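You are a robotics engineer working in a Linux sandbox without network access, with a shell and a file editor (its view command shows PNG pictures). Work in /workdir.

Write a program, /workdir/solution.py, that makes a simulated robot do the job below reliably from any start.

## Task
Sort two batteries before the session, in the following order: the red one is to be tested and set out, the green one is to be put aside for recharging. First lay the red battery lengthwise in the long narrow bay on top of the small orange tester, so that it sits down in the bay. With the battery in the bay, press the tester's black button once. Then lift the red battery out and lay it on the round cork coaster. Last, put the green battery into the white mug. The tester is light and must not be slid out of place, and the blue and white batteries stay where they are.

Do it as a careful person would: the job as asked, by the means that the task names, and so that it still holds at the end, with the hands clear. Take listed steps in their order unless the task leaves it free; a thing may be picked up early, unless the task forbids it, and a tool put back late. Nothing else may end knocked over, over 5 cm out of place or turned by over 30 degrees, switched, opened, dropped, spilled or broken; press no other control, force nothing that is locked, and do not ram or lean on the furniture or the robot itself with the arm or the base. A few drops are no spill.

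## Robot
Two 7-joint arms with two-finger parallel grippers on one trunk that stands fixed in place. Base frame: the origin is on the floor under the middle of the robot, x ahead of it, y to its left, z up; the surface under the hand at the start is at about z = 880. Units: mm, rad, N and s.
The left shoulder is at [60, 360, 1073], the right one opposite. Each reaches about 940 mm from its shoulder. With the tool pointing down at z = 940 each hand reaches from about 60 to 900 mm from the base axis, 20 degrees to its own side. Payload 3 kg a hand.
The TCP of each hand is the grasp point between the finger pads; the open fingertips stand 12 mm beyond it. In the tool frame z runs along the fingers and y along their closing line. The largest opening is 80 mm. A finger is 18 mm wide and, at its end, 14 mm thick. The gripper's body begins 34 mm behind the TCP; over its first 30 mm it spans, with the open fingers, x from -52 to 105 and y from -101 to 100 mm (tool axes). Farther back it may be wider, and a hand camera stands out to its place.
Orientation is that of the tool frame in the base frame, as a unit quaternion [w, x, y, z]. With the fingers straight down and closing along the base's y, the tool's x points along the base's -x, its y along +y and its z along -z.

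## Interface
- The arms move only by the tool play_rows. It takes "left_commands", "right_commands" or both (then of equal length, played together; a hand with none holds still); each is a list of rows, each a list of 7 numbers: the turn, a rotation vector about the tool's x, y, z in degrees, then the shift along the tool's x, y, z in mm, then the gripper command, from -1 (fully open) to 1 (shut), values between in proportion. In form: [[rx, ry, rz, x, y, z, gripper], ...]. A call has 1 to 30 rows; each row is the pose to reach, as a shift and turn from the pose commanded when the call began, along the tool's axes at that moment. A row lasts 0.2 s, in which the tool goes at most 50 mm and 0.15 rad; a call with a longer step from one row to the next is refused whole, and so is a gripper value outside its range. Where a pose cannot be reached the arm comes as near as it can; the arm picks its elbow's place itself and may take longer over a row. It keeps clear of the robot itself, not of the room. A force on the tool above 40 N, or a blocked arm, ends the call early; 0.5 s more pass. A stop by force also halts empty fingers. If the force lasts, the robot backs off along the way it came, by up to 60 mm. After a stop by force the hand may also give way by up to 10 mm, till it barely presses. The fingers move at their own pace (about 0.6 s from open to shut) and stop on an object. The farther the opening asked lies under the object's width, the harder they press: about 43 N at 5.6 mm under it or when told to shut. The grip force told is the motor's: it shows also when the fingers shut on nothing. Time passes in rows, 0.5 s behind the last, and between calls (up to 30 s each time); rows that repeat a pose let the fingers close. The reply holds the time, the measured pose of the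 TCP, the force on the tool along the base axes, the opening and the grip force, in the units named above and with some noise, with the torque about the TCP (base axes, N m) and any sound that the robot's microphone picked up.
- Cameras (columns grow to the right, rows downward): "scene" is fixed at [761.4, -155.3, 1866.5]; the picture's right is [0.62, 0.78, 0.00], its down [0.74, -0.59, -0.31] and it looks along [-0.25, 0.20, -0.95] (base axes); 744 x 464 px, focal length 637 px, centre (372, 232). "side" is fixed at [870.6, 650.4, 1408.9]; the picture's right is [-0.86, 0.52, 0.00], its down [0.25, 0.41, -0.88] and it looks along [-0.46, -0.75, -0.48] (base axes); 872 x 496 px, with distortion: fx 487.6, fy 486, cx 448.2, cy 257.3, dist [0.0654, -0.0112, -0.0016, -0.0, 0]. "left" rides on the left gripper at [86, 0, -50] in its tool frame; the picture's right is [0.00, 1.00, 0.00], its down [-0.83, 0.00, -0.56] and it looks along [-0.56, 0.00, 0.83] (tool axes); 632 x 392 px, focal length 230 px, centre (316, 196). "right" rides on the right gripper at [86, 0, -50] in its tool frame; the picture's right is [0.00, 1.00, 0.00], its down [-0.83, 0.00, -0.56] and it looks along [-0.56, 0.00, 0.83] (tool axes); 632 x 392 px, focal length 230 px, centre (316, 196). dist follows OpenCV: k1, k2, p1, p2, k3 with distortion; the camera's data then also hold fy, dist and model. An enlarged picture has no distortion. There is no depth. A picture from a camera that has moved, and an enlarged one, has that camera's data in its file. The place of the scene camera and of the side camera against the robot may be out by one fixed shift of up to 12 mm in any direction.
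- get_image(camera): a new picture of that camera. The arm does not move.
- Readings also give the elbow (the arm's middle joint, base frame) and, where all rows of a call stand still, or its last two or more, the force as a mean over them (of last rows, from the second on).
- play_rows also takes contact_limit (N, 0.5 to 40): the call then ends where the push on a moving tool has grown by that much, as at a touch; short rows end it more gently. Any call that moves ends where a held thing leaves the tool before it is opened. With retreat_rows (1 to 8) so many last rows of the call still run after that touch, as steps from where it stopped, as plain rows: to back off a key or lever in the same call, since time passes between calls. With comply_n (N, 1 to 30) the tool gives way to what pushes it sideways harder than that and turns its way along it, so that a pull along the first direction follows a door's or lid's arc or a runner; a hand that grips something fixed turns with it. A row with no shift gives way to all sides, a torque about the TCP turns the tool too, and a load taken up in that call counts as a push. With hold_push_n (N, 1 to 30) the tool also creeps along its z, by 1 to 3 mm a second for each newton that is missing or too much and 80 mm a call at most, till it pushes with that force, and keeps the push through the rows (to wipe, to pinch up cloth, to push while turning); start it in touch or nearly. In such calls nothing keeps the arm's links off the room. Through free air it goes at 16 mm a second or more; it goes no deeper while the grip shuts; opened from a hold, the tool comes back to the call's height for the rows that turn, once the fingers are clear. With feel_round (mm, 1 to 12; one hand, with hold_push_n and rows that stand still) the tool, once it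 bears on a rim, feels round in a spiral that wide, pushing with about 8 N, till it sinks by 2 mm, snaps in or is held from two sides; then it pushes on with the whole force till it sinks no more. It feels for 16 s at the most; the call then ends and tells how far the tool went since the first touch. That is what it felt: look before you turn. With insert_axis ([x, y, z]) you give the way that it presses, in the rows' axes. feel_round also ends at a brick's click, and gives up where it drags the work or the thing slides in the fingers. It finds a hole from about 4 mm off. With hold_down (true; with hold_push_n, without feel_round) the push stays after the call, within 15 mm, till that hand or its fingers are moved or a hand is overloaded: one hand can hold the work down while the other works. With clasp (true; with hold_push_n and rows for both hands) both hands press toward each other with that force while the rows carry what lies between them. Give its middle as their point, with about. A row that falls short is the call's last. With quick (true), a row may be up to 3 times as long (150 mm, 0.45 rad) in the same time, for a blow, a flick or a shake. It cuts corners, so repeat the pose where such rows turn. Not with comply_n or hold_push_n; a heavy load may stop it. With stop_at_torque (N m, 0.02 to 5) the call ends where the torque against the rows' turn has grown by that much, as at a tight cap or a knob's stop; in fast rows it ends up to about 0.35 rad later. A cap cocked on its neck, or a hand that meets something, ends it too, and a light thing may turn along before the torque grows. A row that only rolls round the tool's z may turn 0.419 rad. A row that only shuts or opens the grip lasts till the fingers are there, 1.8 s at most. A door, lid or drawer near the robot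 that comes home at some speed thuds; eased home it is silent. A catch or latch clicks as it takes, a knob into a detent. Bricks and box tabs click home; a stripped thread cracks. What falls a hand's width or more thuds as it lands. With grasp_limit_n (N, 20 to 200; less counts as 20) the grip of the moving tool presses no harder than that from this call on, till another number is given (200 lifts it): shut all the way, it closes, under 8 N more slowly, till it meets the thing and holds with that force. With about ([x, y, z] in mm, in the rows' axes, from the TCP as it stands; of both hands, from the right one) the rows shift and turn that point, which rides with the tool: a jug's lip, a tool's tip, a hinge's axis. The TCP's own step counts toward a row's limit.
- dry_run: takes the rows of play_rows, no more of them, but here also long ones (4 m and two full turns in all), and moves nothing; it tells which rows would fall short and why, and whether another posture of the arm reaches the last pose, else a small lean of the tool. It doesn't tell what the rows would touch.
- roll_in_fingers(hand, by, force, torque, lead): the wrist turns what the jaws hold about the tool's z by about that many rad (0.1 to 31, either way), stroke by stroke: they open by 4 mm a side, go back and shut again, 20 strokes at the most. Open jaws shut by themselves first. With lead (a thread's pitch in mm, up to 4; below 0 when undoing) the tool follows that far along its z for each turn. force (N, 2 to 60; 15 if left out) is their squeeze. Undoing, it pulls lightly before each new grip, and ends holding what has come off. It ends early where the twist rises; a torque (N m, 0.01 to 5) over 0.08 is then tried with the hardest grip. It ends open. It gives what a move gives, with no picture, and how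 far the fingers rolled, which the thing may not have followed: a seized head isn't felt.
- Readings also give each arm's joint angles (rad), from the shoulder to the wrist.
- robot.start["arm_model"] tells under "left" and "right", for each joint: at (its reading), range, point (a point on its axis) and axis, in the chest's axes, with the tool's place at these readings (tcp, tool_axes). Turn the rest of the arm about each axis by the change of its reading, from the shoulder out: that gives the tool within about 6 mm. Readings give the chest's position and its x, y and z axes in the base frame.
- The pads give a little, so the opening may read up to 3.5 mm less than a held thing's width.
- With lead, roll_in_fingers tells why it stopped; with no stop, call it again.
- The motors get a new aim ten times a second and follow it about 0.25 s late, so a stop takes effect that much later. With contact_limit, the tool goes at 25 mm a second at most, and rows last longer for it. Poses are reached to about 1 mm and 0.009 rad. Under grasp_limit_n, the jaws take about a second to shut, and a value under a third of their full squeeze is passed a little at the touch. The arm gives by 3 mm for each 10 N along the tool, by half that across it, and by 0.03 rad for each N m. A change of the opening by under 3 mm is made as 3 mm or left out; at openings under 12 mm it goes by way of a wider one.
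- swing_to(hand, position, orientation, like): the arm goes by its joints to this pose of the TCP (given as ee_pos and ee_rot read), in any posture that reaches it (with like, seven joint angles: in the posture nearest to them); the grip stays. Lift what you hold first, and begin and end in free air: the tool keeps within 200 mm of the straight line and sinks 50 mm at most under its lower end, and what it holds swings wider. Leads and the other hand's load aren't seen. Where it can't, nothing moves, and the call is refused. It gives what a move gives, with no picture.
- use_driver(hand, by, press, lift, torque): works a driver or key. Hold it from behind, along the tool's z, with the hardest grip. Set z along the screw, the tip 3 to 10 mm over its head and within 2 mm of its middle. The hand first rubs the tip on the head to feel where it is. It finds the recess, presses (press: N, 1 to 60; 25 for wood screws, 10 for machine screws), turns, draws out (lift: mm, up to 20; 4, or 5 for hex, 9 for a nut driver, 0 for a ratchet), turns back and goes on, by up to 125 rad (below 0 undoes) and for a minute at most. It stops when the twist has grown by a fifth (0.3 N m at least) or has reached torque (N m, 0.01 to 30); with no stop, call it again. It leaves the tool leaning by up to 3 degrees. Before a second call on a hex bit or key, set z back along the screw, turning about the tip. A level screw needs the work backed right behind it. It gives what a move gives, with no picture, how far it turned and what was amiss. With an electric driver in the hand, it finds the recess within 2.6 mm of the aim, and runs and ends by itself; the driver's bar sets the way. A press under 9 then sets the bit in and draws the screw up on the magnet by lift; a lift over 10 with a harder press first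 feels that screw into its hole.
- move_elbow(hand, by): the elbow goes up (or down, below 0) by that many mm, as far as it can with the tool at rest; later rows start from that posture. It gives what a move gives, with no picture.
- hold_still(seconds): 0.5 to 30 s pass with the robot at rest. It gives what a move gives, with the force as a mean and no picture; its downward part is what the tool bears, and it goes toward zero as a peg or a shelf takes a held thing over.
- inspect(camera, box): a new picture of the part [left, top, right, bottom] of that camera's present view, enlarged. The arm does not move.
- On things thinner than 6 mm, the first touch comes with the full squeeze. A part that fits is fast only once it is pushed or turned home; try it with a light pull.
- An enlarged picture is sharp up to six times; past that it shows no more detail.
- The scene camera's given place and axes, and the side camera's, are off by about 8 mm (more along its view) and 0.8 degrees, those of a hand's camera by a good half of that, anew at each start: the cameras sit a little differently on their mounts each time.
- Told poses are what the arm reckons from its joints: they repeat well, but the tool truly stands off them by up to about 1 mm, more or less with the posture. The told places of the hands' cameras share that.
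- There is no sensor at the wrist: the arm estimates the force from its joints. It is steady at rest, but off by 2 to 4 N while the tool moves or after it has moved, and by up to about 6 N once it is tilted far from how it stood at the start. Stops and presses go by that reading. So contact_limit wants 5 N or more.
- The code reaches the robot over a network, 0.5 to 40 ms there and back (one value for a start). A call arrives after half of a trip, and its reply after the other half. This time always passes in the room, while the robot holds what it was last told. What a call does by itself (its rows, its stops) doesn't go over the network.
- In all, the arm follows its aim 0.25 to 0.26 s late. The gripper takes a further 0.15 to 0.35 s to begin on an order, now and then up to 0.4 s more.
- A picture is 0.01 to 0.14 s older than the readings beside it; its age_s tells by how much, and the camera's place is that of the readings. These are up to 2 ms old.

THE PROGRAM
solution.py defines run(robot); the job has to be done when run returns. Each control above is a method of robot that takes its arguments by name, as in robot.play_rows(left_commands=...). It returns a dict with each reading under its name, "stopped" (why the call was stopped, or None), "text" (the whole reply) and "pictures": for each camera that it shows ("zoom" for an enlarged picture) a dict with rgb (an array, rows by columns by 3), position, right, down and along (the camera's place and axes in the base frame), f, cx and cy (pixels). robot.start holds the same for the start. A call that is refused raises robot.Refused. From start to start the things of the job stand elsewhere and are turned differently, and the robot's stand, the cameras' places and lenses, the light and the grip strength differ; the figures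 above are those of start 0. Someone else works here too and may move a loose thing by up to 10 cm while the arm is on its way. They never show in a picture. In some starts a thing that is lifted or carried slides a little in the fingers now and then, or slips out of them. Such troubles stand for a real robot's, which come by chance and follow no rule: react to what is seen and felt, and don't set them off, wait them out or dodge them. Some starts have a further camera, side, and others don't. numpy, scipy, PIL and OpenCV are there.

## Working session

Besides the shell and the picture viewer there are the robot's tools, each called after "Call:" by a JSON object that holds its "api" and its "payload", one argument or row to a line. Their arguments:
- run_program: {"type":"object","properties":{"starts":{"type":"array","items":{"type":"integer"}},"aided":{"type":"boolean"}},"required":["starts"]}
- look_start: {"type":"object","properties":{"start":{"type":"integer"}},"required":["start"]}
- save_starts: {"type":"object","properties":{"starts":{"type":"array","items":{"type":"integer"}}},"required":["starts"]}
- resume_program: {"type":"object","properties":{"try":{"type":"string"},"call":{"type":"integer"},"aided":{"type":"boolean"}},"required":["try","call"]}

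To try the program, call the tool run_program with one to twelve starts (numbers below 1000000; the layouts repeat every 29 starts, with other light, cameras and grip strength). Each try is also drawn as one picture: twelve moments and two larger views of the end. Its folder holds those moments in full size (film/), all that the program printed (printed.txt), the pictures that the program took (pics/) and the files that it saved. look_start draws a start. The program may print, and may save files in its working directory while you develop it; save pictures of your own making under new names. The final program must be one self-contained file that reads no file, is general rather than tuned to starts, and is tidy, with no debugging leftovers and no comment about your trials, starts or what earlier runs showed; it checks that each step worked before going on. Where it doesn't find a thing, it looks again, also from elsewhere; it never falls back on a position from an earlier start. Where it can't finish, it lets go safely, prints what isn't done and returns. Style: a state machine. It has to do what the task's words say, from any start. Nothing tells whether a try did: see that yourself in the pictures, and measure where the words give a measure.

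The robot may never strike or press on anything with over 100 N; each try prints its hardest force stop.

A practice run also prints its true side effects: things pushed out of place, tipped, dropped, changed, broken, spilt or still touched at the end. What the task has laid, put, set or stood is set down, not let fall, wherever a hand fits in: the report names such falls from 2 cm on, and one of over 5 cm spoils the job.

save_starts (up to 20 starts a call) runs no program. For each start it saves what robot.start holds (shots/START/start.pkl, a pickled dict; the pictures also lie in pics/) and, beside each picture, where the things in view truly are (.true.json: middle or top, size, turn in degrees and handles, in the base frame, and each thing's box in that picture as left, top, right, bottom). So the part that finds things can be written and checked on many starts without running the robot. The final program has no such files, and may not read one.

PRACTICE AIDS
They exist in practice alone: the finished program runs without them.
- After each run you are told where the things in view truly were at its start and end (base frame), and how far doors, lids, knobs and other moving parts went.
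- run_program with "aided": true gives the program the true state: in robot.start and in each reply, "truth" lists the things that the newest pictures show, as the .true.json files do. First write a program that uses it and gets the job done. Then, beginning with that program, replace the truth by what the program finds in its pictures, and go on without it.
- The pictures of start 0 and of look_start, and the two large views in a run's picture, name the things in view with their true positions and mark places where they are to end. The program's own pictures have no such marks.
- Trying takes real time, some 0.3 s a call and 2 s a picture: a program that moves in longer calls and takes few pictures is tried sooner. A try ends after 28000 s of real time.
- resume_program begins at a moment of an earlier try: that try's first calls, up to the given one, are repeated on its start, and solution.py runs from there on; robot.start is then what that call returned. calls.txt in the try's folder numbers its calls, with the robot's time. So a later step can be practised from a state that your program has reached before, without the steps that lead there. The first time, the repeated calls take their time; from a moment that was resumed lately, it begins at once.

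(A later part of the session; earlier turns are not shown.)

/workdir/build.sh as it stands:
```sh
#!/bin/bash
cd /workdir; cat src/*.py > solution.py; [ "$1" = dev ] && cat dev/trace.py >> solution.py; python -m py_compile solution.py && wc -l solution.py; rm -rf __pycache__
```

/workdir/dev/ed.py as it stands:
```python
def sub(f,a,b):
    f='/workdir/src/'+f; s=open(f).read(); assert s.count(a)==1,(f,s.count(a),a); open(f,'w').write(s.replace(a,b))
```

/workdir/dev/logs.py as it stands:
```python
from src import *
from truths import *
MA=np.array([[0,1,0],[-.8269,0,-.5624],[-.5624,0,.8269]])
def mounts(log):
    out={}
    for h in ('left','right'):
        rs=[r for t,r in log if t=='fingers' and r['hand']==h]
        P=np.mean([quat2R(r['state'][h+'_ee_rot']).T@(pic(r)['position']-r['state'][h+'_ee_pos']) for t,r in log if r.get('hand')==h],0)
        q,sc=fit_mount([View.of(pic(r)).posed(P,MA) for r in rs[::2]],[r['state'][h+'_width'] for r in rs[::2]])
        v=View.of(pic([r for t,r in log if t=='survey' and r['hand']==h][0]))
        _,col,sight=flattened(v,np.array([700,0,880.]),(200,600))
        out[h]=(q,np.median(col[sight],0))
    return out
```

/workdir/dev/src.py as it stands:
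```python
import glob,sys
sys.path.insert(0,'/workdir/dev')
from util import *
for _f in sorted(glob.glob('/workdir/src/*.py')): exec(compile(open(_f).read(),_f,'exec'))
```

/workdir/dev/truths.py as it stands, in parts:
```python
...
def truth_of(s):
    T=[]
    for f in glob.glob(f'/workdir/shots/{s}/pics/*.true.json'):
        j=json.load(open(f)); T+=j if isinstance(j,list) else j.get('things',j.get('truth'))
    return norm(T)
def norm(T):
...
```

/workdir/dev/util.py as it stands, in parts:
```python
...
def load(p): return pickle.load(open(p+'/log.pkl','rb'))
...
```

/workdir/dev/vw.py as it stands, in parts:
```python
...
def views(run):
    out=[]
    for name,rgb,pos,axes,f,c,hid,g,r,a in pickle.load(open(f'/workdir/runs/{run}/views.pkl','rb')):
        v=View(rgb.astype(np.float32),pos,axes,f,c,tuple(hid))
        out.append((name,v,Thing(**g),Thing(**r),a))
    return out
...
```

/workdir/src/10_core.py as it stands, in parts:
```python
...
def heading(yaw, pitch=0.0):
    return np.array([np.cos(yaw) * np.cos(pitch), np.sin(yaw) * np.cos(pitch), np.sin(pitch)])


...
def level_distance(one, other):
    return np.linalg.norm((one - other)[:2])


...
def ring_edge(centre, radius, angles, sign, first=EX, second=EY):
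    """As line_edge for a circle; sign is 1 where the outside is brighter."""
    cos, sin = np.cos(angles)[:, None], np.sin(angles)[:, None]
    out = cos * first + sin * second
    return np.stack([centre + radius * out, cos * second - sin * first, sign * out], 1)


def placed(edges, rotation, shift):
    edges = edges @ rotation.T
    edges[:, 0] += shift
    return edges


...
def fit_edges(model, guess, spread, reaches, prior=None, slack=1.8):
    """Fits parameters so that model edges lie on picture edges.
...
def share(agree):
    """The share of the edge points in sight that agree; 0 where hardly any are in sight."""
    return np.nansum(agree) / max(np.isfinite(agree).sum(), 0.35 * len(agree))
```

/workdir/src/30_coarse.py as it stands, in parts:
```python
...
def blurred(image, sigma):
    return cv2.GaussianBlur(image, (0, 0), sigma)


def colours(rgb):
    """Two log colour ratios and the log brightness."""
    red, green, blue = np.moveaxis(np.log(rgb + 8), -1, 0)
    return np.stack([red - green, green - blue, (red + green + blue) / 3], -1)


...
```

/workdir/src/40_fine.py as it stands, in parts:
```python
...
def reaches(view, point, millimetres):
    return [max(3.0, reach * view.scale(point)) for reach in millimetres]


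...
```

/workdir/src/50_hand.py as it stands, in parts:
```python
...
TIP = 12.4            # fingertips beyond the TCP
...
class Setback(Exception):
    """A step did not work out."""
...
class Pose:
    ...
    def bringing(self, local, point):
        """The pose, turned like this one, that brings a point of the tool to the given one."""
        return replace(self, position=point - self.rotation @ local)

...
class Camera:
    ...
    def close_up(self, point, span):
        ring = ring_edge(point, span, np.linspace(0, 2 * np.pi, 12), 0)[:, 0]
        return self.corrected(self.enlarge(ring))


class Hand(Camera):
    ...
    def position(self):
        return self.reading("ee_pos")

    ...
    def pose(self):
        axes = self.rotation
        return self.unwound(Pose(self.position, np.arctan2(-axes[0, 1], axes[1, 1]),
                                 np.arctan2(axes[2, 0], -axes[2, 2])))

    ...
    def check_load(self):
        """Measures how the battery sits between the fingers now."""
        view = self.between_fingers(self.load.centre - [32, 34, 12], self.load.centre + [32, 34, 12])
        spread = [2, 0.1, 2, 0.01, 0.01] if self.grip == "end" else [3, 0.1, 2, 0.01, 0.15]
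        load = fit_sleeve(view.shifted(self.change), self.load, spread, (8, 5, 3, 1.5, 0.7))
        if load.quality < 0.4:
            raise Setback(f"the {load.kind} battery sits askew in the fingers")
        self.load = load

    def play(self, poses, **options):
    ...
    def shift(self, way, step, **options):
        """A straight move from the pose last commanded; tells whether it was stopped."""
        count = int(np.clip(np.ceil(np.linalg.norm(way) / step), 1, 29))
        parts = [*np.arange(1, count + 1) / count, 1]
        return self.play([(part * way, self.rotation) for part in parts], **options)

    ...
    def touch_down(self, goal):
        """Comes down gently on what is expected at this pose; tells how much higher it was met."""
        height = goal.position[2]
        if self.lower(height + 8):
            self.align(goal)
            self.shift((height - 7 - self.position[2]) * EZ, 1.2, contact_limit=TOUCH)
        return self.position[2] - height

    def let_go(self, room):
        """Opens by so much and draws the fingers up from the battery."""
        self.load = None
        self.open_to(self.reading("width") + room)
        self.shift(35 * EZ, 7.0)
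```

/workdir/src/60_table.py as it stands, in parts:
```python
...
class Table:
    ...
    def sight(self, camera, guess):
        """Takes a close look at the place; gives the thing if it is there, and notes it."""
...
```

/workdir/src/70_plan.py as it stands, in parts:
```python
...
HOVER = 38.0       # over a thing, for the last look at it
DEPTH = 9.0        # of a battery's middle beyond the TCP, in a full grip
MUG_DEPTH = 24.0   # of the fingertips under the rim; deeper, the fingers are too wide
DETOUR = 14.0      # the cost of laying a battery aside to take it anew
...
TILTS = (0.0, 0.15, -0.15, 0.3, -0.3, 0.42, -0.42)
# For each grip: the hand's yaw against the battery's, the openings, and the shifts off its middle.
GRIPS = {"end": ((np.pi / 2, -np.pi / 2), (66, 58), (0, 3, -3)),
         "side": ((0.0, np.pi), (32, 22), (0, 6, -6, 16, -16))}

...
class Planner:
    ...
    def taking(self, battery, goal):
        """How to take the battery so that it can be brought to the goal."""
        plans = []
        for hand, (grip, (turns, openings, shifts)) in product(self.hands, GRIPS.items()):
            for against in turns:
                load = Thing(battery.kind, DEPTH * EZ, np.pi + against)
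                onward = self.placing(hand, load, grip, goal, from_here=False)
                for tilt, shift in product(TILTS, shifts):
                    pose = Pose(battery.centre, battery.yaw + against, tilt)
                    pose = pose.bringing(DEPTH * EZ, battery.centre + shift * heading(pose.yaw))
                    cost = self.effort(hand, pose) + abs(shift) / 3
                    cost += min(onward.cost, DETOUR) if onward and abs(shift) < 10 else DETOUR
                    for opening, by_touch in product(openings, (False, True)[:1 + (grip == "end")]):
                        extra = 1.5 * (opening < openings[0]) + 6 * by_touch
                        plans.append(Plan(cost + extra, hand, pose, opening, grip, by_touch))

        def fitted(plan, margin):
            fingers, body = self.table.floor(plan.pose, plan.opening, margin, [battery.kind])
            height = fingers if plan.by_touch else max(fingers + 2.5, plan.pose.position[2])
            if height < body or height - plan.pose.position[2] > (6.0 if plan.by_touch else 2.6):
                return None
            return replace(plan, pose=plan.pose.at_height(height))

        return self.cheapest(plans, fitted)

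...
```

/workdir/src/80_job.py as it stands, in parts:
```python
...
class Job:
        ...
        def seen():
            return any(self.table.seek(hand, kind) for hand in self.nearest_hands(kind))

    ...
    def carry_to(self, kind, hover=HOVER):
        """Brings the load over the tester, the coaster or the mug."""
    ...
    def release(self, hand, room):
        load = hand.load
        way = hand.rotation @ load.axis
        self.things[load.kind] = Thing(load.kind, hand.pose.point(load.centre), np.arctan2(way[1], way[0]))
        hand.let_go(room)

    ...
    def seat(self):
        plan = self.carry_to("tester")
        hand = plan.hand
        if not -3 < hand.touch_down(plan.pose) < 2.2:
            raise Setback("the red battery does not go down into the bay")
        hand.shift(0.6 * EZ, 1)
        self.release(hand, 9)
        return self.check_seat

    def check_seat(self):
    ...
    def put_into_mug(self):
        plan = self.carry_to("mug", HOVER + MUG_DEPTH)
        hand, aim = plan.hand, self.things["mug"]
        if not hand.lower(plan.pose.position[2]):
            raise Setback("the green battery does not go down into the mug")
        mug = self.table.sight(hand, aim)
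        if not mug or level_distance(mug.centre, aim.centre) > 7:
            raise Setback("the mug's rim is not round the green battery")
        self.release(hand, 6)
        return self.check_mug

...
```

```bash
cd /workdir/dev
python - <<'EOF'
from ed import sub
sub('40_fine.py','''

FIT = {''','''

def rim_is_in_place(view, mug):
    """For a camera just above the mug, to which only the near edge of the rim shows clearly."""
    image = colours(blurred(view.rgb, 1.0))[..., 2]
    x, y, _ = view.position - mug.centre
    arc = ring_edge(-0.5 * EZ, MUG_INNER, np.arctan2(y, x) + np.linspace(-1.2, 1.2, 30), 1)

    def model(p):
        return [(replace(view, hidden=()), image, placed(arc, np.eye(3), p), 0.08)]

    p, agree = fit_edges(model, mug.centre, [3, 3, 0.3], reaches(view, mug.centre, (4, 2, 1.5)), slack=2.5)
    return share(agree) > 0.7 and level_distance(p, mug.centre) < 6


FIT = {''')
sub('80_job.py','''        hand, aim = plan.hand, self.things["mug"]
''','''        hand, mug = plan.hand, self.things["mug"]
''')
sub('80_job.py','''        mug = self.table.sight(hand, aim)
        if not mug or level_distance(mug.centre, aim.centre) > 7:
''','''        if not rim_is_in_place(hand.close_up(mug.centre, MUG_OUTER), mug):
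''')
sub('50_hand.py','''        if load.quality < 0.4:
            raise Setback(f"the {load.kind} battery sits askew in the fingers")
        self.load = load
''','''        if load.quality > 0.5:
            self.load = load
        elif self.grip == "end":  # a grip on the sides hides much of it, but keeps it in line
            raise Setback(f"the {load.kind} battery sits askew in the fingers")
''')
sub('70_plan.py','''DEPTH = 9.0        # of a battery's middle beyond the TCP, in a full grip
''','')
sub('70_plan.py','''# For each grip: the hand's yaw against the battery's, the openings, and the shifts off its middle.
GRIPS = {"end": ((np.pi / 2, -np.pi / 2), (66, 58), (0, 3, -3)),
         "side": ((0.0, np.pi), (32, 22), (0, 6, -6, 16, -16))}''','''# For each grip: how far the battery's middle lies beyond the TCP, the hand's yaw against the
# battery's, the openings, and the shifts off its middle.
GRIPS = {"end": (10.3, (np.pi / 2, -np.pi / 2), (66, 58), (0, 3, -3)),
         "side": (9.0, (0.0, np.pi), (32, 22), (0, 6, -6, 16, -16))}''')
sub('70_plan.py','(grip, (turns, openings, shifts))','(grip, (depth, turns, openings, shifts))')
sub('70_plan.py','battery.kind, DEPTH * EZ','battery.kind, depth * EZ')
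sub('70_plan.py','pose.bringing(DEPTH * EZ','pose.bringing(depth * EZ')
sub('80_job.py','''        plan = self.carry_to("tester")
        hand = plan.hand
        if not -3 < hand.touch_down(plan.pose) < 2.2:
            raise Setback("the red battery does not go down into the bay")
        hand.shift(0.6 * EZ, 1)
        self.release(hand, 9)
        return self.check_seat
''','''        """The battery is in the bay once the fingertips beside it stand on the tester."""
        plan = self.carry_to("tester")
        hand, tester = plan.hand, self.things["tester"]
        caught = np.clip((hand.load.centre[2] + RADIUS - TIP) / 2, 1.2, 2.5)
        for along in (0, 1.4, -1.4, 2.6, -2.6):
            met = hand.touch_down(replace(plan.pose, position=plan.pose.position + along * tester.axis))
            if -3 < met < caught:
                hand.shift(0.6 * EZ, 1)
                self.release(hand, 9)
                return self.check_seat
            if not 0 < met < 8:
                break
            hand.shift((8 - met) * EZ, 3)
        raise Setback("the red battery does not go down into the bay")
''')
EOF
cat > t_rim.py <<'EOF'
from vw import *
for run,idx in (('009_start0',(56,62)),('009_start2',(48,54)),('009_start5',(46,59))):
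    V=views(run)
    for i in idx:
        n,v,g,r,a=V[i]
        print(run,i,rim_is_in_place(v,g),[''.join(str(int(rim_is_in_place(v,replace(g,centre=g.centre+d*heading(w))))) for w in np.arange(0,6.2,.785)) for d in (3,8,12,20,40,80)])
EOF
python t_rim.py; cd .. && ./build.sh dev
```

```text
009_start0 56 True ['11110111', '00000000', '00000000', '00000000', '00000000', '00000000']
009_start0 62 True ['11111111', '00000000', '00000000', '00000000', '00000000', '00000000']
009_start2 48 True ['11111111', '00000000', '00000000', '00000000', '00000000', '00000000']
009_start2 54 True ['11111001', '00000000', '00000000', '00000000', '00000000', '00000000']
009_start5 46 True ['11111110', '00000000', '00000000', '00000000', '00000000', '00000000']
009_start5 59 True ['11111100', '00000000', '00000000', '00000000', '00000000', '00000000']
1396 solution.py
```

```bash
cd /workdir && cat > dev/st.py <<'EOF'
import sys,glob,re,collections
for d in sorted(glob.glob(f'/workdir/runs/{sys.argv[1]}_*'),key=lambda d:int(d.split('start')[1])):
    L=open(d+'/trace.txt').read().splitlines(); Q=collections.defaultdict(list); none=collections.Counter(); mv=[]; st=[]
    for l in L:
        m=re.match(r'\s+sight\s+(\w+) (\w+)\[([^\]]*)\].*-> (None|\w+\[([^\]]*)\] yaw\S+ p\S+ q(\S+))',l)
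        if m:
            if m[4]=='None': none[m[2]]+=1
            else: Q[m[2]].append((float(m[6]),[float(x) for x in m[5].split(',')]))
        if l.startswith('=='): st.append(l.split()[1])
    for k,v in Q.items():
        for (q,a),(r,b) in zip(v,v[1:]):
            dd=((a[0]-b[0])**2+(a[1]-b[1])**2)**.5
            if dd>14 and k!='red': mv.append(f'{k}+{dd:.0f}')
    mq=[l.split()[-1] for l in L if 'mount quality' in l]
    td=[l.split('->')[1].strip() for l in L if l.strip().startswith('touch_down')]
    ld=[re.search(r'\[(.*)\].* q(\S+)',l) for l in L if l.strip().startswith('check_load')]
    print(d.split('/')[-1],'mq',*mq,'| minq',*[f'{k[0]}{min(q for q,_ in v):.2f}' for k,v in Q.items()],'| none',dict(none),'| td',*td,'| mv',*mv,'| aside',st.count('lay_aside'))
    print('     load',*[f"{m[1].split(',')[0]}/{m[1].split(',')[2].strip()}" for m in ld],*['\n     '+l[:110] for l in L if l.startswith('!!') or 'Error' in l])
EOF
```

```text
(no output)
```

Call:
{"api": "run_program", "payload": {
  "starts": [7,8,9,10,11,12,13,14]
}}

```text
start 7: the program ran to its end; ended at 189 s after 125 calls; force stops 0; side effects: none; picture: runs/012_start7/film.png
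truly, at the start (base frame, mm): rechargeable battery middle [664.0, 138.0, 887.0], turned 161.0 degrees; battery tester's bay top [680.0, 41.0, 896.0], turned -90.0 degrees; battery test button middle [664.0, -5.0, 906.0], slid to -0.0 (shut 0.0, open 2.0); coaster middle [705.0, 314.0, 883.0], turned -79.0 degrees; rechargeable battery middle [584.0, -362.0, 887.0], turned 19.0 degrees; mug middle [753.0, -284.0, 927.0], turned 129.0 degrees; battery tester middle [680.0, 11.0, 892.0], turned -90.0 degrees
truly, at the end (base frame, mm): rechargeable battery middle [706.0, 316.0, 893.0], turned -90.0 degrees; battery tester's bay top [684.0, 41.0, 896.0], turned -90.0 degrees; battery test button middle [668.0, -5.0, 906.0], slid to -0.0 (shut 0.0, open 2.0); coaster middle [705.0, 314.0, 883.0], turned -79.0 degrees; rechargeable battery middle [765.0, -298.0, 894.0], turned 15.0 degrees; mug middle [753.0, -284.0, 927.0], turned 129.0 degrees
truly, parts that move: battery test button slides from 0 (shut) to 2 (open) mm: -0 at the start, -0 to 2 on the way, -0 at the end; tempo knob turns from 0 (shut) to 270 (open) degrees: -0 at the start, -0 to -0 on the way, -0 at the end; metronome switch slides from 0 (shut) to 12 (open) mm: 0 at the start, 0 to 0 on the way, 0 at the end; recorder's red button slides from 0 (shut) to 2 (open) mm: -0 at the start, -0 to -0 on the way, -0 at the end; recorder's grey button slides from 0 (shut) to 2 (open) mm: -0 at the start, -0 to -0 on the way, -0 at the end; recorder power switch slides from 0 (shut) to 12 (open) mm: 0 at the start, 0 to 0 on the way, 0 at the end; lead test button slides from 0 (shut) to 2 (open) mm: -0 at the start, -0 to -0 on the way, -0 at the end
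All done.

start 8: the program ran to its end; ended at 173 s after 118 calls; force stops 0; side effects: none; picture: runs/012_start8/film.png
truly, at the start (base frame, mm): rechargeable battery middle [768.0, 180.0, 887.0], turned -163.0 degrees; battery tester's bay top [649.0, 60.0, 896.0], turned -90.0 degrees; battery test button middle [633.0, 14.0, 906.0], slid to -0.0 (shut 0.0, open 2.0); coaster middle [677.0, 335.0, 883.0], turned -26.0 degrees; rechargeable battery middle [551.0, -208.0, 887.0], turned -76.0 degrees; mug middle [737.0, -378.0, 927.0], turned -67.0 degrees; battery tester middle [649.0, 30.0, 892.0], turned -90.0 degrees
truly, at the end (base frame, mm): rechargeable battery middle [678.0, 335.0, 893.0], turned -90.0 degrees; battery tester's bay top [650.0, 60.0, 896.0], turned -90.0 degrees; battery test button middle [634.0, 14.0, 906.0], slid to -0.0 (shut 0.0, open 2.0); coaster middle [677.0, 335.0, 883.0], turned -26.0 degrees; rechargeable battery middle [731.0, -361.0, 894.0], turned -75.0 degrees; mug middle [737.0, -378.0, 927.0], turned -67.0 degrees
truly, parts that move: battery test button slides from 0 (shut) to 2 (open) mm: -0 at the start, -0 to 2 on the way, -0 at the end; tempo knob turns from 0 (shut) to 270 (open) degrees: -0 at the start, -0 to -0 on the way, -0 at the end; metronome switch slides from 0 (shut) to 12 (open) mm: 0 at the start, 0 to 0 on the way, 0 at the end; recorder's red button slides from 0 (shut) to 2 (open) mm: -0 at the start, -0 to -0 on the way, -0 at the end; recorder's grey button slides from 0 (shut) to 2 (open) mm: -0 at the start, -0 to -0 on the way, -0 at the end; recorder power switch slides from 0 (shut) to 12 (open) mm: 0 at the start, 0 to 0 on the way, 0 at the end
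All done.

start 9: the program ran to its end; ended at 167 s after 116 calls; force stops 0; side effects: none; picture: runs/012_start9/film.png
truly, at the start (base frame, mm): rechargeable battery middle [707.0, 166.0, 887.0], turned -23.0 degrees; battery tester's bay top [630.0, -2.0, 896.0], turned -90.0 degrees; battery test button middle [614.0, -48.0, 906.0], slid to -0.0 (shut 0.0, open 2.0); coaster middle [685.0, 281.0, 883.0], turned -175.0 degrees; rechargeable battery middle [624.0, -402.0, 887.0], turned -22.0 degrees; mug middle [591.0, -254.0, 927.0], turned 2.0 degrees; crumpled lyric sheet middle [799.0, 320.0, 902.0], turned 0.0 degrees
truly, at the end (base frame, mm): rechargeable battery middle [685.0, 282.0, 893.0], turned -90.0 degrees; battery tester's bay top [632.0, -2.0, 896.0], turned -90.0 degrees; battery test button middle [616.0, -48.0, 906.0], slid to -0.0 (shut 0.0, open 2.0); coaster middle [685.0, 281.0, 883.0], turned -175.0 degrees; rechargeable battery middle [573.0, -255.0, 894.0], turned -15.0 degrees; mug middle [591.0, -254.0, 927.0], turned 2.0 degrees
truly, parts that move: battery test button slides from 0 (shut) to 2 (open) mm: -0 at the start, -0 to 2 on the way, -0 at the end; recorder power switch slides from 0 (shut) to 12 (open) mm: 0 at the start, 0 to 0 on the way, 0 at the end; recorder's grey button slides from 0 (shut) to 2 (open) mm: -0 at the start, -0 to -0 on the way, -0 at the end; recorder's red button slides from 0 (shut) to 2 (open) mm: -0 at the start, -0 to -0 on the way, -0 at the end; metronome switch slides from 0 (shut) to 12 (open) mm: 0 at the start, 0 to 0 on the way, 0 at the end; tempo knob turns from 0 (shut) to 270 (open) degrees: -0 at the start, -0 to -0 on the way, -0 at the end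; lead test button slides from 0 (shut) to 2 (open) mm: -0 at the start, -0 to -0 on the way, -0 at the end
All done.

start 10: the program ran to its end; ended at 217 s after 138 calls; force stops 0; side effects: none; picture: runs/012_start10/film.png
truly, at the start (base frame, mm): rechargeable battery middle [774.0, 111.0, 887.0], turned 40.0 degrees; battery tester's bay top [680.0, 32.0, 896.0], turned -90.0 degrees; battery test button middle [664.0, -14.0, 906.0], slid to -0.0 (shut 0.0, open 2.0); coaster middle [783.0, 265.0, 883.0], turned -101.0 degrees; rechargeable battery middle [734.0, -318.0, 887.0], turned 71.0 degrees; mug middle [781.0, -139.0, 927.0], turned 4.0 degrees
truly, at the end (base frame, mm): rechargeable battery middle [784.0, 264.0, 893.0], turned -90.0 degrees; battery tester's bay top [681.0, 32.0, 896.0], turned -91.0 degrees; battery test button middle [664.0, -14.0, 906.0], slid to -0.0 (shut 0.0, open 2.0); coaster middle [783.0, 265.0, 883.0], turned -101.0 degrees; rechargeable battery middle [762.0, -140.0, 894.0], turned 75.0 degrees; mug middle [781.0, -139.0, 927.0], turned 4.0 degrees
truly, parts that move: battery test button slides from 0 (shut) to 2 (open) mm: -0 at the start, -0 to 2 on the way, -0 at the end; tempo knob turns from 0 (shut) to 270 (open) degrees: -0 at the start, -0 to -0 on the way, -0 at the end; metronome switch slides from 0 (shut) to 12 (open) mm: 0 at the start, 0 to 0 on the way, 0 at the end; recorder's red button slides from 0 (shut) to 2 (open) mm: -0 at the start, -0 to -0 on the way, -0 at the end; recorder's grey button slides from 0 (shut) to 2 (open) mm: -0 at the start, -0 to -0 on the way, -0 at the end; recorder power switch slides from 0 (shut) to 12 (open) mm: 0 at the start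, 0 to 0 on the way, 0 at the end
All done.

start 11: the program ran to its end; ended at 202 s after 136 calls; force stops 0; side effects: none; picture: runs/012_start11/film.png
truly, at the start (base frame, mm): rechargeable battery middle [710.0, -8.0, 887.0], turned 170.0 degrees; battery tester's bay top [630.0, -16.0, 896.0], turned -90.0 degrees; battery test button middle [614.0, -62.0, 906.0], slid to -0.0 (shut 0.0, open 2.0); coaster middle [626.0, 179.0, 883.0], turned 75.0 degrees; rechargeable battery middle [533.0, -77.0, 887.0], turned -29.0 degrees; mug middle [710.0, -238.0, 927.0], turned -75.0 degrees; recorder power switch middle [840.0, -306.0, 923.0], slid to 0.0 (shut 0.0, open 12.0); battery tester middle [630.0, -46.0, 892.0], turned -90.0 degrees; recorder's grey button middle [853.0, -237.0, 920.0], slid to -0.0 (shut 0.0, open 2.0)
truly, at the end (base frame, mm): rechargeable battery middle [627.0, 183.0, 893.0], turned -89.0 degrees; battery tester's bay top [629.0, -16.0, 896.0], turned -90.0 degrees; battery test button middle [613.0, -62.0, 906.0], slid to -0.0 (shut 0.0, open 2.0); coaster middle [626.0, 179.0, 883.0], turned 75.0 degrees; rechargeable battery middle [706.0, -220.0, 894.0], turned -30.0 degrees; mug middle [710.0, -238.0, 927.0], turned -75.0 degrees
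truly, parts that move: battery test button slides from 0 (shut) to 2 (open) mm: -0 at the start, -0 to 2 on the way, -0 at the end; recorder power switch slides from 0 (shut) to 12 (open) mm: 0 at the start, 0 to 0 on the way, 0 at the end; recorder's grey button slides from 0 (shut) to 2 (open) mm: -0 at the start, -0 to -0 on the way, -0 at the end; recorder's red button slides from 0 (shut) to 2 (open) mm: -0 at the start, -0 to -0 on the way, -0 at the end; metronome switch slides from 0 (shut) to 12 (open) mm: 0 at the start, 0 to 0 on the way, 0 at the end; tempo knob turns from 0 (shut) to 270 (open) degrees: -0 at the start, -0 to -0 on the way, -0 at the end
All done.

start 12: the program ran to its end; ended at 174 s after 126 calls; force stops 0; side effects: none; picture: runs/012_start12/film.png
truly, at the start (base frame, mm): rechargeable battery middle [772.0, -7.0, 887.0], turned -18.0 degrees; battery tester's bay top [630.0, -52.0, 896.0], turned -90.0 degrees; battery test button middle [614.0, -98.0, 906.0], slid to -0.0 (shut 0.0, open 2.0); coaster middle [596.0, 80.0, 883.0], turned 36.0 degrees; rechargeable battery middle [581.0, -245.0, 887.0], turned 45.0 degrees; mug middle [625.0, -520.0, 927.0], turned 169.0 degrees; battery tester middle [630.0, -82.0, 892.0], turned -90.0 degrees; recorder power switch middle [840.0, -356.0, 923.0], slid to 0.0 (shut 0.0, open 12.0)
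truly, at the end (base frame, mm): rechargeable battery middle [597.0, 79.0, 893.0], turned -90.0 degrees; battery tester's bay top [631.0, -52.0, 896.0], turned -90.0 degrees; battery test button middle [615.0, -98.0, 906.0], slid to -0.0 (shut 0.0, open 2.0); coaster middle [596.0, 80.0, 883.0], turned 36.0 degrees; rechargeable battery middle [644.0, -523.0, 894.0], turned 46.0 degrees; mug middle [625.0, -520.0, 927.0], turned 170.0 degrees; elbow mat middle [538.0, 658.0, 883.0], turned 0.0 degrees
truly, parts that move: battery test button slides from 0 (shut) to 2 (open) mm: -0 at the start, -0 to 2 on the way, -0 at the end; recorder power switch slides from 0 (shut) to 12 (open) mm: 0 at the start, 0 to 0 on the way, 0 at the end; recorder's red button slides from 0 (shut) to 2 (open) mm: -0 at the start, -0 to -0 on the way, -0 at the end; recorder's grey button slides from 0 (shut) to 2 (open) mm: -0 at the start, -0 to -0 on the way, -0 at the end; metronome switch slides from 0 (shut) to 12 (open) mm: 0 at the start, 0 to 0 on the way, 0 at the end; tempo knob turns from 0 (shut) to 270 (open) degrees: -0 at the start, -0 to -0 on the way, -0 at the end; lead test button slides from 0 (shut) to 2 (open) mm: -0 at the start, -0 to -0 on the way, -0 at the end
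All done.

start 13: the program ran to its end; ended at 182 s after 123 calls; force stops 0; side effects: none; picture: runs/012_start13/film.png
truly, at the start (base frame, mm): rechargeable battery middle [662.0, 295.0, 887.0], turned 76.0 degrees; battery tester's bay top [630.0, -1.0, 896.0], turned -90.0 degrees; battery test button middle [614.0, -47.0, 906.0], slid to -0.0 (shut 0.0, open 2.0); coaster middle [526.0, 305.0, 883.0], turned -10.0 degrees; rechargeable battery middle [530.0, -225.0, 887.0], turned -33.0 degrees; mug middle [695.0, -312.0, 927.0], turned 133.0 degrees; battery tester middle [630.0, -31.0, 892.0], turned -90.0 degrees; recorder power switch middle [840.0, -306.0, 923.0], slid to 0.0 (shut 0.0, open 12.0); recorder's grey button middle [853.0, -237.0, 920.0], slid to -0.0 (shut 0.0, open 2.0)
truly, at the end (base frame, mm): rechargeable battery middle [527.0, 306.0, 893.0], turned -91.0 degrees; battery tester's bay top [630.0, -1.0, 896.0], turned -90.0 degrees; battery test button middle [614.0, -47.0, 906.0], slid to -0.0 (shut 0.0, open 2.0); coaster middle [526.0, 305.0, 883.0], turned -10.0 degrees; rechargeable battery middle [706.0, -324.0, 894.0], turned -30.0 degrees; mug middle [695.0, -312.0, 927.0], turned 134.0 degrees
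truly, parts that move: battery test button slides from 0 (shut) to 2 (open) mm: -0 at the start, -0 to 2 on the way, -0 at the end; recorder power switch slides from 0 (shut) to 12 (open) mm: 0 at the start, 0 to 0 on the way, 0 at the end; recorder's grey button slides from 0 (shut) to 2 (open) mm: -0 at the start, -0 to -0 on the way, -0 at the end; recorder's red button slides from 0 (shut) to 2 (open) mm: -0 at the start, -0 to -0 on the way, -0 at the end; metronome switch slides from 0 (shut) to 12 (open) mm: 0 at the start, 0 to 0 on the way, 0 at the end; tempo knob turns from 0 (shut) to 270 (open) degrees: -0 at the start, -0 to -0 on the way, -0 at the end; c eight piano key turns from 0 (shut) to 3 (open) degrees: -0 at the start, -0 to -0 on the way, -0 at the end; b seven piano key turns from 0 (shut) to 3 (open) degrees: -0 at the start, -0 to -0 on the way, -0 at the end
All done.

start 14: the program ran to its end; ended at 180 s after 124 calls; force stops 0; side effects: none; picture: runs/012_start14/film.png
truly, at the start (base frame, mm): rechargeable battery middle [676.0, 5.0, 887.0], turned 46.0 degrees; battery tester's bay top [630.0, -83.0, 896.0], turned -90.0 degrees; battery test button middle [614.0, -129.0, 906.0], slid to -0.0 (shut 0.0, open 2.0); coaster middle [621.0, 200.0, 883.0], turned -40.0 degrees; rechargeable battery middle [569.0, -384.0, 887.0], turned -166.0 degrees; mug middle [667.0, -434.0, 927.0], turned 70.0 degrees; crumpled lyric sheet middle [799.0, 320.0, 902.0], turned 0.0 degrees; tempo knob middle [838.0, -7.0, 917.0], turned to -0.0 degrees (shut 0.0, open 270.0); battery tester middle [630.0, -113.0, 892.0], turned -90.0 degrees; metronome middle [850.0, -10.0, 895.0], turned -83.0 degrees; metronome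 switch middle [836.0, -58.0, 915.0], slid to 0.0 (shut 0.0, open 12.0)
truly, at the end (base frame, mm): rechargeable battery middle [620.0, 200.0, 893.0], turned -90.0 degrees; battery tester's bay top [630.0, -83.0, 896.0], turned -90.0 degrees; battery test button middle [614.0, -129.0, 906.0], slid to -0.0 (shut 0.0, open 2.0); coaster middle [621.0, 200.0, 883.0], turned -40.0 degrees; rechargeable battery middle [659.0, -444.0, 894.0], turned -165.0 degrees; mug middle [667.0, -434.0, 927.0], turned 70.0 degrees
truly, parts that move: battery test button slides from 0 (shut) to 2 (open) mm: -0 at the start, -0 to 2 on the way, -0 at the end; tempo knob turns from 0 (shut) to 270 (open) degrees: -0 at the start, -0 to -0 on the way, -0 at the end; metronome switch slides from 0 (shut) to 12 (open) mm: 0 at the start, 0 to 0 on the way, 0 at the end; recorder power switch slides from 0 (shut) to 12 (open) mm: 0 at the start, 0 to 0 on the way, 0 at the end; recorder's grey button slides from 0 (shut) to 2 (open) mm: -0 at the start, -0 to -0 on the way, -0 at the end; recorder's red button slides from 0 (shut) to 2 (open) mm: -0 at the start, -0 to -0 on the way, -0 at the end; lead test button slides from 0 (shut) to 2 (open) mm: -0 at the start, -0 to -0 on the way, -0 at the end
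All done.
```

```bash
cd /workdir && python dev/st.py 012
```

```text
012_start7 mq 0.89 0.8 | minq t0.94 m0.76 c0.92 g0.94 r0.75 | none {'red': 1} | td 0.22 0.62 -0.39 | mv | aside 0
     load -0.8/10.3 -1.2/10.4 -1.7/13.6 -1.7/13.7 2.1/7.5 1.8/7.6
012_start8 mq 0.81 0.78 | minq t0.97 m0.79 c0.96 g0.94 r0.75 | none {'mug': 1} | td -0.38 -0.85 -0.43 | mv | aside 0
     load 0.2/10.5 -0.1/10.6 1.7/13.5 1.8/14.6 1.9/7.6 1.8/7.7
012_start9 mq 0.85 0.7 | minq t0.98 m0.80 c0.95 g0.97 r0.62 | none {} | td 0.19 0.47 -0.87 | mv | aside 0
     load 0.1/10.5 0.1/11.1 -1.1/14.6 -1.2/14.8 2.3/7.7 1.6/8.2
012_start10 mq 0.85 0.74 | minq t0.97 m0.86 c0.93 g0.88 r0.91 | none {'coaster': 2, 'red': 2} | td -0.2 0.1 -0.13 | mv | aside 0
     load 0.3/10.1 -0.4/10.4 -0.9/13.5 -1.0/13.5 -0.7/8.5 -1.2/8.8
012_start11 mq 0.81 0.81 | minq t0.99 m0.77 c0.97 g0.97 r0.91 | none {'green': 1, 'coaster': 1, 'red': 5} | td -0.14 0.09 0.19 | mv | aside 0
     load -0.0/10.1 0.2/10.0 -0.6/13.1 -0.9/13.2 1.9/7.0 2.0/7.0
012_start12 mq 0.76 0.83 | minq t0.94 m0.83 c0.93 g0.97 r0.78 | none {'green': 2} | td 0.1 0.32 -0.43 | mv | aside 0
     load -0.1/9.6 -0.0/9.4 0.1/13.6 0.1/14.6 -0.1/8.1 -0.9/9.2
012_start13 mq 0.79 0.79 | minq t0.97 m0.84 c0.97 g0.94 r0.81 | none {'mug': 1, 'green': 1, 'red': 1} | td -0.03 0.28 0.33 | mv | aside 0
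     load 1.2/10.8 0.8/11.0 1.3/13.3 1.0/13.5 1.2/8.1 1.2/8.1
012_start14 mq 0.85 0.83 | minq t0.94 m0.71 c0.98 g0.97 r0.62 | none {'red': 1} | td -0.26 0.05 -0.64 | mv | aside 0
     load 0.9/10.4 0.4/12.5 1.3/13.3 1.2/13.4 -2.4/12.0 -3.2/13.0
```

```bash
cd /workdir && sed -n '/== seat/,/== lay_on_coaster/p' runs/012_start7/trace.txt | grep -v "sight\|placing\|  fit .* red" | cut -c1-130 | awk '!(/fit/ && prev ~ /fit/) {print} {prev=$0}'; cd dev; python - <<'EOF'
from logs import *
for s in (1,2,3,4,5,8,9,13):
    log=load(f'/workdir/runs/006_start{s}'); T0=truth_of(s); seen=set()
    for t,r in log:
        if 'left_ee_pos' in r: last=r
        for k,(p,a) in norm(r.get('truth',[])).items():
            if k in('mug','coaster','tester') and np.linalg.norm((p-T0[k][0])[:2])>5 and k not in seen:
                seen.add(k); print(s,k,t,last['time_s'],T0[k][0].round(),p.round(),last['left_ee_pos'],last['right_ee_pos'],last['left_width'])
EOF
```

```text
== seat t=49.9 cpu=6
   go left [665.1, 138.1, 960.3] yaw-199 t-0.00 -> None @[665.3, 138.2, 960.6] yaw-199 t-0.01 F[1.0, 0.3, -1.0] w49.3  
   go left [680.4, 41.2, 960.3] yaw-90 t0.00 -> None @[680.4, 42.0, 961.0] yaw-90 t-0.01 F[-1.4, -1.1, -1.4] w49.3  
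   shift left [-0.0, -0.0, -6.28] 4.0 -> False @[679.9, 41.8, 953.8] yaw-90 t-0.00 F[0.3, 0.0, -0.9] w49.3  
      fit 17 tester[680.3, 12.1, 903.5] yaw0.1 p0.0 q0.94
   check_load left -> None red[-1.2, -0.3, 10.4] yaw89.3 p0.0 q0.81
   go left [680.6, 43.4, 953.8] yaw269 t0.00 -> None @[680.7, 42.9, 954.1] yaw-91 t0.01 F[0.1, -0.4, 0.2] w49.3  
   go left [680.6, 43.4, 954.1] yaw269 t0.00 -> None @[681.5, 43.4, 954.2] yaw-91 t0.00 F[0.4, -1.1, 1.5] w49.3  
   go left [680.6, 43.4, 954.2] yaw269 t0.00 -> None @[679.7, 43.8, 954.1] yaw-91 t-0.01 F[0.6, -0.7, 0.9] w49.3  
   shift left [-0.0, -0.0, -30.22] 4.0 -> False @[680.1, 43.0, 924.0] yaw-91 t-0.01 F[0.0, 2.3, 2.1] w49.3  
   go left [680.6, 43.4, 924.0] yaw269 t0.00 -> None @[680.8, 43.6, 924.0] yaw-91 t0.00 F[0.0, 2.0, 0.2] w49.3  
   shift left [-0.0, -0.0, -15.12] 1.2 -> True @[680.9, 44.0, 916.1] yaw-91 t0.00 F[0.4, 0.4, 1.4] w49.3 stopped in row 11 (left h
   touch_down left [680.6, 43.4, 915.9] yaw269 t0.00 -> 0.22 
   shift left [0.0, 0.0, 0.6] 1 -> False @[680.9, 44.0, 916.1] yaw-91 t0.00 F[0.5, 0.6, 1.4] w49.3  
   open_to left 58.3 -> None @[680.9, 44.0, 916.1] yaw-91 t0.00 F[0.4, 0.2, 1.5] w58.2  
   shift left [0.0, 0.0, 35.0] 7.0 -> False @[680.4, 44.5, 951.8] yaw-91 t0.00 F[0.3, -0.2, -2.3] w58.2  
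== check_seat t=72.6 cpu=6
   go left [680.4, 44.5, 960.3] yaw-91 t0.00 -> None @[681.1, 44.1, 960.1] yaw-91 t0.00 F[1.5, -0.1, -1.2] w58.2  
   go left [665.5, -12.6, 992.1] yaw-105 t0.30 -> None @[665.3, -12.6, 992.2] yaw-105 t0.30 F[0.9, 0.2, 0.1] w58.2  
      fit 20 tester[682.6, 12.9, 903.8] yaw0.0 p0.0 q0.99
   seated  red[682.2, 42.1, 903.3] yaw0.1 p-0.0 q0.97 -> True 
== press t=75.9 cpu=6
   pressing  -> plan(left [666.6, -3.1, 920.2] yaw270 t0.00  o0.0 touch=False c0.1) 
   open_to left 0.0 -> None @[665.2, -12.6, 992.2] yaw-105 t0.30 F[1.0, 0.2, 0.2] w0.0  
   go left [666.6, -3.1, 960.3] yaw-90 t0.00 -> None @[666.0, -2.9, 960.3] yaw-90 t0.01 F[1.3, 0.9, -0.9] w0.0  
   shift left [-0.0, -0.0, -2.13] 4.0 -> False @[666.1, -3.1, 957.8] yaw-90 t0.01 F[1.5, 0.9, -1.5] w0.0  
      fit 24 tester[682.3, 12.5, 903.6] yaw0.0 p0.0 q0.99
   pressing  -> plan(left [666.3, -3.5, 920.0] yaw270 t0.00  o0.0 touch=False c-2.0) 
   shift left [-0.0, -0.0, -33.84] 4.0 -> False @[666.5, -3.8, 924.6] yaw-90 t0.01 F[-1.3, -0.1, 1.4] w0.0  
   shift left [-0.0, -0.0, -8.14] 1.0 -> False @[666.7, -3.8, 918.2] yaw-90 t0.01 F[-1.5, 0.0, 4.2] w0.0  click
   shift left [0.0, 0.0, 38.0] 6 -> False @[666.5, -3.0, 954.2] yaw-90 t0.01 F[-0.6, 1.4, -0.1] w0.0  
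== take t=88.8 cpu=7
   seated  red[682.2, 42.1, 903.3] yaw0.1 p-0.0 q0.97 -> True 
      fit 26 tester[682.5, 12.5, 903.6] yaw0.0 p0.0 q1.00
   taking  red[682.5, 42.5, 902.6] yaw0.0 p-0.0 q0.97 coaster[704.5, 314.6, 886.3] yaw0.0 p0.0 q0.92 -> plan(left [682.5, 42.5, 91
   open_to left 66 -> None @[666.5, -3.1, 954.1] yaw-90 t0.01 F[-0.6, 1.3, 0.0] w65.7  
   go left [666.5, -3.1, 960.3] yaw-90 t0.01 -> None @[666.7, -3.0, 960.7] yaw-90 t0.00 F[-0.5, -0.2, -1.0] w65.7  
   go left [682.5, 42.5, 960.3] yaw-90 t0.00 -> None @[681.9, 43.0, 959.9] yaw-90 t0.00 F[0.0, 0.0, 0.4] w65.7  
   shift left [-0.0, -0.0, -5.91] 4.0 -> False @[682.2, 42.8, 954.2] yaw-90 t0.00 F[0.3, 0.8, 0.9] w65.7  
      fit 28 tester[682.4, 12.4, 903.4] yaw0.1 p0.0 q1.00
   taking  red[682.3, 42.4, 902.4] yaw0.1 p-0.0 q0.97 coaster[704.5, 314.6, 886.3] yaw0.0 p0.0 q0.92 -> plan(left [682.3, 42.4, 91
   shift left [-0.0, -0.0, -30.42] 4.0 -> False @[682.2, 42.2, 923.8] yaw-90 t0.00 F[-0.4, 2.2, -0.6] w65.7  
   shift left [-0.0, -0.0, -15.02] 1.2 -> True @[682.6, 42.4, 916.4] yaw-90 t0.00 F[0.0, 1.8, 0.4] w65.7 stopped in row 10 (left h
   touch_down left [682.3, 42.4, 915.8] yaw-90 t0.00 -> 0.62 
   shift left [0.0, 0.0, 0.6] 1 -> False @[682.6, 42.4, 916.5] yaw-90 t0.00 F[-0.1, 1.7, 0.2] w65.7  
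   open_to left 0 -> None @[682.7, 42.3, 916.7] yaw-90 t0.00 F[-0.2, 2.0, -0.2] w49.0  
   shift left [0.0, 0.0, 38.0] 5 -> False @[682.0, 42.2, 955.3] yaw-90 t0.00 F[1.4, -0.4, -2.7] w49.0  
== check_grip t=105.7 cpu=8
   check_load left -> None red[-1.7, -0.2, 13.6] yaw89.7 p0.5 q0.91
== lay_on_coaster t=105.7 cpu=8
2 mug move 67.6 [ 744. -221.  974.] [ 711. -253.  974.] [449.6, 450.1, 1199.7] [745.2, -220.5, 1026.5] 79.9
8 mug move 68.0 [ 730. -362.  974.] [ 701. -414.  974.] [450.1, 450.2, 1199.8] [729.6, -360.7, 1026.7] 80.0
```

```bash
cd /workdir && for d in runs/009_* runs/012_*; do echo -n "$d: "; sed '/== check_grip/,$d' $d/trace.txt | grep "sight.*-> red" | sed 's/.*-> red\[\([^,]*\), \([^,]*\),.*yaw\([^ ]*\).*/(\1,\2 \3)/' | tr '\n' ' '; echo; done; cd dev; python - <<'EOF'
from logs import *
for run in ('003_start0','004_start0','005_start0'):
    try: log=load(f'/workdir/runs/{run}')
    except Exception as e: print(e); continue
    T0=truth_of(0); seen=set()
    for t,r in log:
        if 'left_ee_pos' in r: last=r
        for k,(p,a) in norm(r.get('truth',[])).items():
            if k in('mug','coaster','tester') and np.linalg.norm((p-T0[k][0])[:2])>5 and k not in seen:
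                seen.add(k); print(run,k,t,last['time_s'],T0[k][0].round(),p.round(),last['left_ee_pos'],last['right_ee_pos'],last['left_width'])
EOF
```

```text
runs/009_start0: (734.9,199.1 -176.8) (734.1,199.1 -176.9) (733.8,199.3 -176.5) 
runs/009_start2: (624.1,213.4 87.0) (625.0,214.3 86.9) (624.4,213.8 86.8) 
runs/009_start3: (660.5,81.4 -133.1) (661.9,82.5 -133.0) (661.9,82.6 -133.2) 
runs/009_start4: (552.0,299.3 -87.5) (551.9,299.6 -87.7) (550.4,299.6 -87.6) 
runs/009_start5: (709.8,79.6 60.5) (707.5,79.9 60.5) (708.7,79.4 60.4) 
runs/009_start6: (713.1,71.6 5.7) (710.4,73.2 5.3) (710.6,70.8 5.5) 
runs/012_start10: (773.3,110.7 129.4) (773.4,110.2 129.5) (774.1,110.7 129.4) 
runs/012_start11: (711.0,-8.1 -99.7) (710.5,-7.7 -99.8) (709.9,-7.5 -99.7) 
runs/012_start12: (772.2,-5.9 72.0) (771.8,-8.1 71.4) (772.9,-7.9 71.0) 
runs/012_start13: (661.6,295.1 165.7) (661.6,295.0 165.4) (661.9,295.3 165.8) 
runs/012_start14: (676.9,4.2 135.7) (676.1,4.2 135.5) (675.7,4.5 135.6) 
runs/012_start7: (663.6,138.1 -109.2) (664.1,137.6 -108.9) (665.6,138.3 -109.1) 
runs/012_start8: (769.5,180.1 -72.6) (768.0,180.8 -72.6) (768.0,179.3 -72.7) 
runs/012_start9: (707.3,166.0 67.1) (706.1,167.0 67.2) (706.1,165.8 67.0) 
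004_start0 coaster move 43.8 [634. 214. 886.] [657. 151. 886.] [633.6, 214.3, 944.2] [449.9, -399.7, 1199.9] 0.0
```

```bash
cd /workdir/dev && python - <<'EOF'
from ed import sub
sub('50_hand.py','''    def let_go(self, room):''','''    def ease_off(self):
        """Lifts the fingertips just clear, so that they do not drag what they stand on."""
        height = self.position[2] + 0.35
        for _ in range(4):
            if self.position[2] < height:
                self.shift(0.7 * EZ, 1)

    def let_go(self, room):''')
sub('80_job.py','''            hand.shift(0.6 * EZ, 1)
        elif''','''            hand.ease_off()
        elif''')
sub('80_job.py','''hand.shift(0.6 * EZ, 1)
''','''hand.ease_off()
''')
EOF
cd .. && ./build.sh dev
```

```text
1403 solution.py
```

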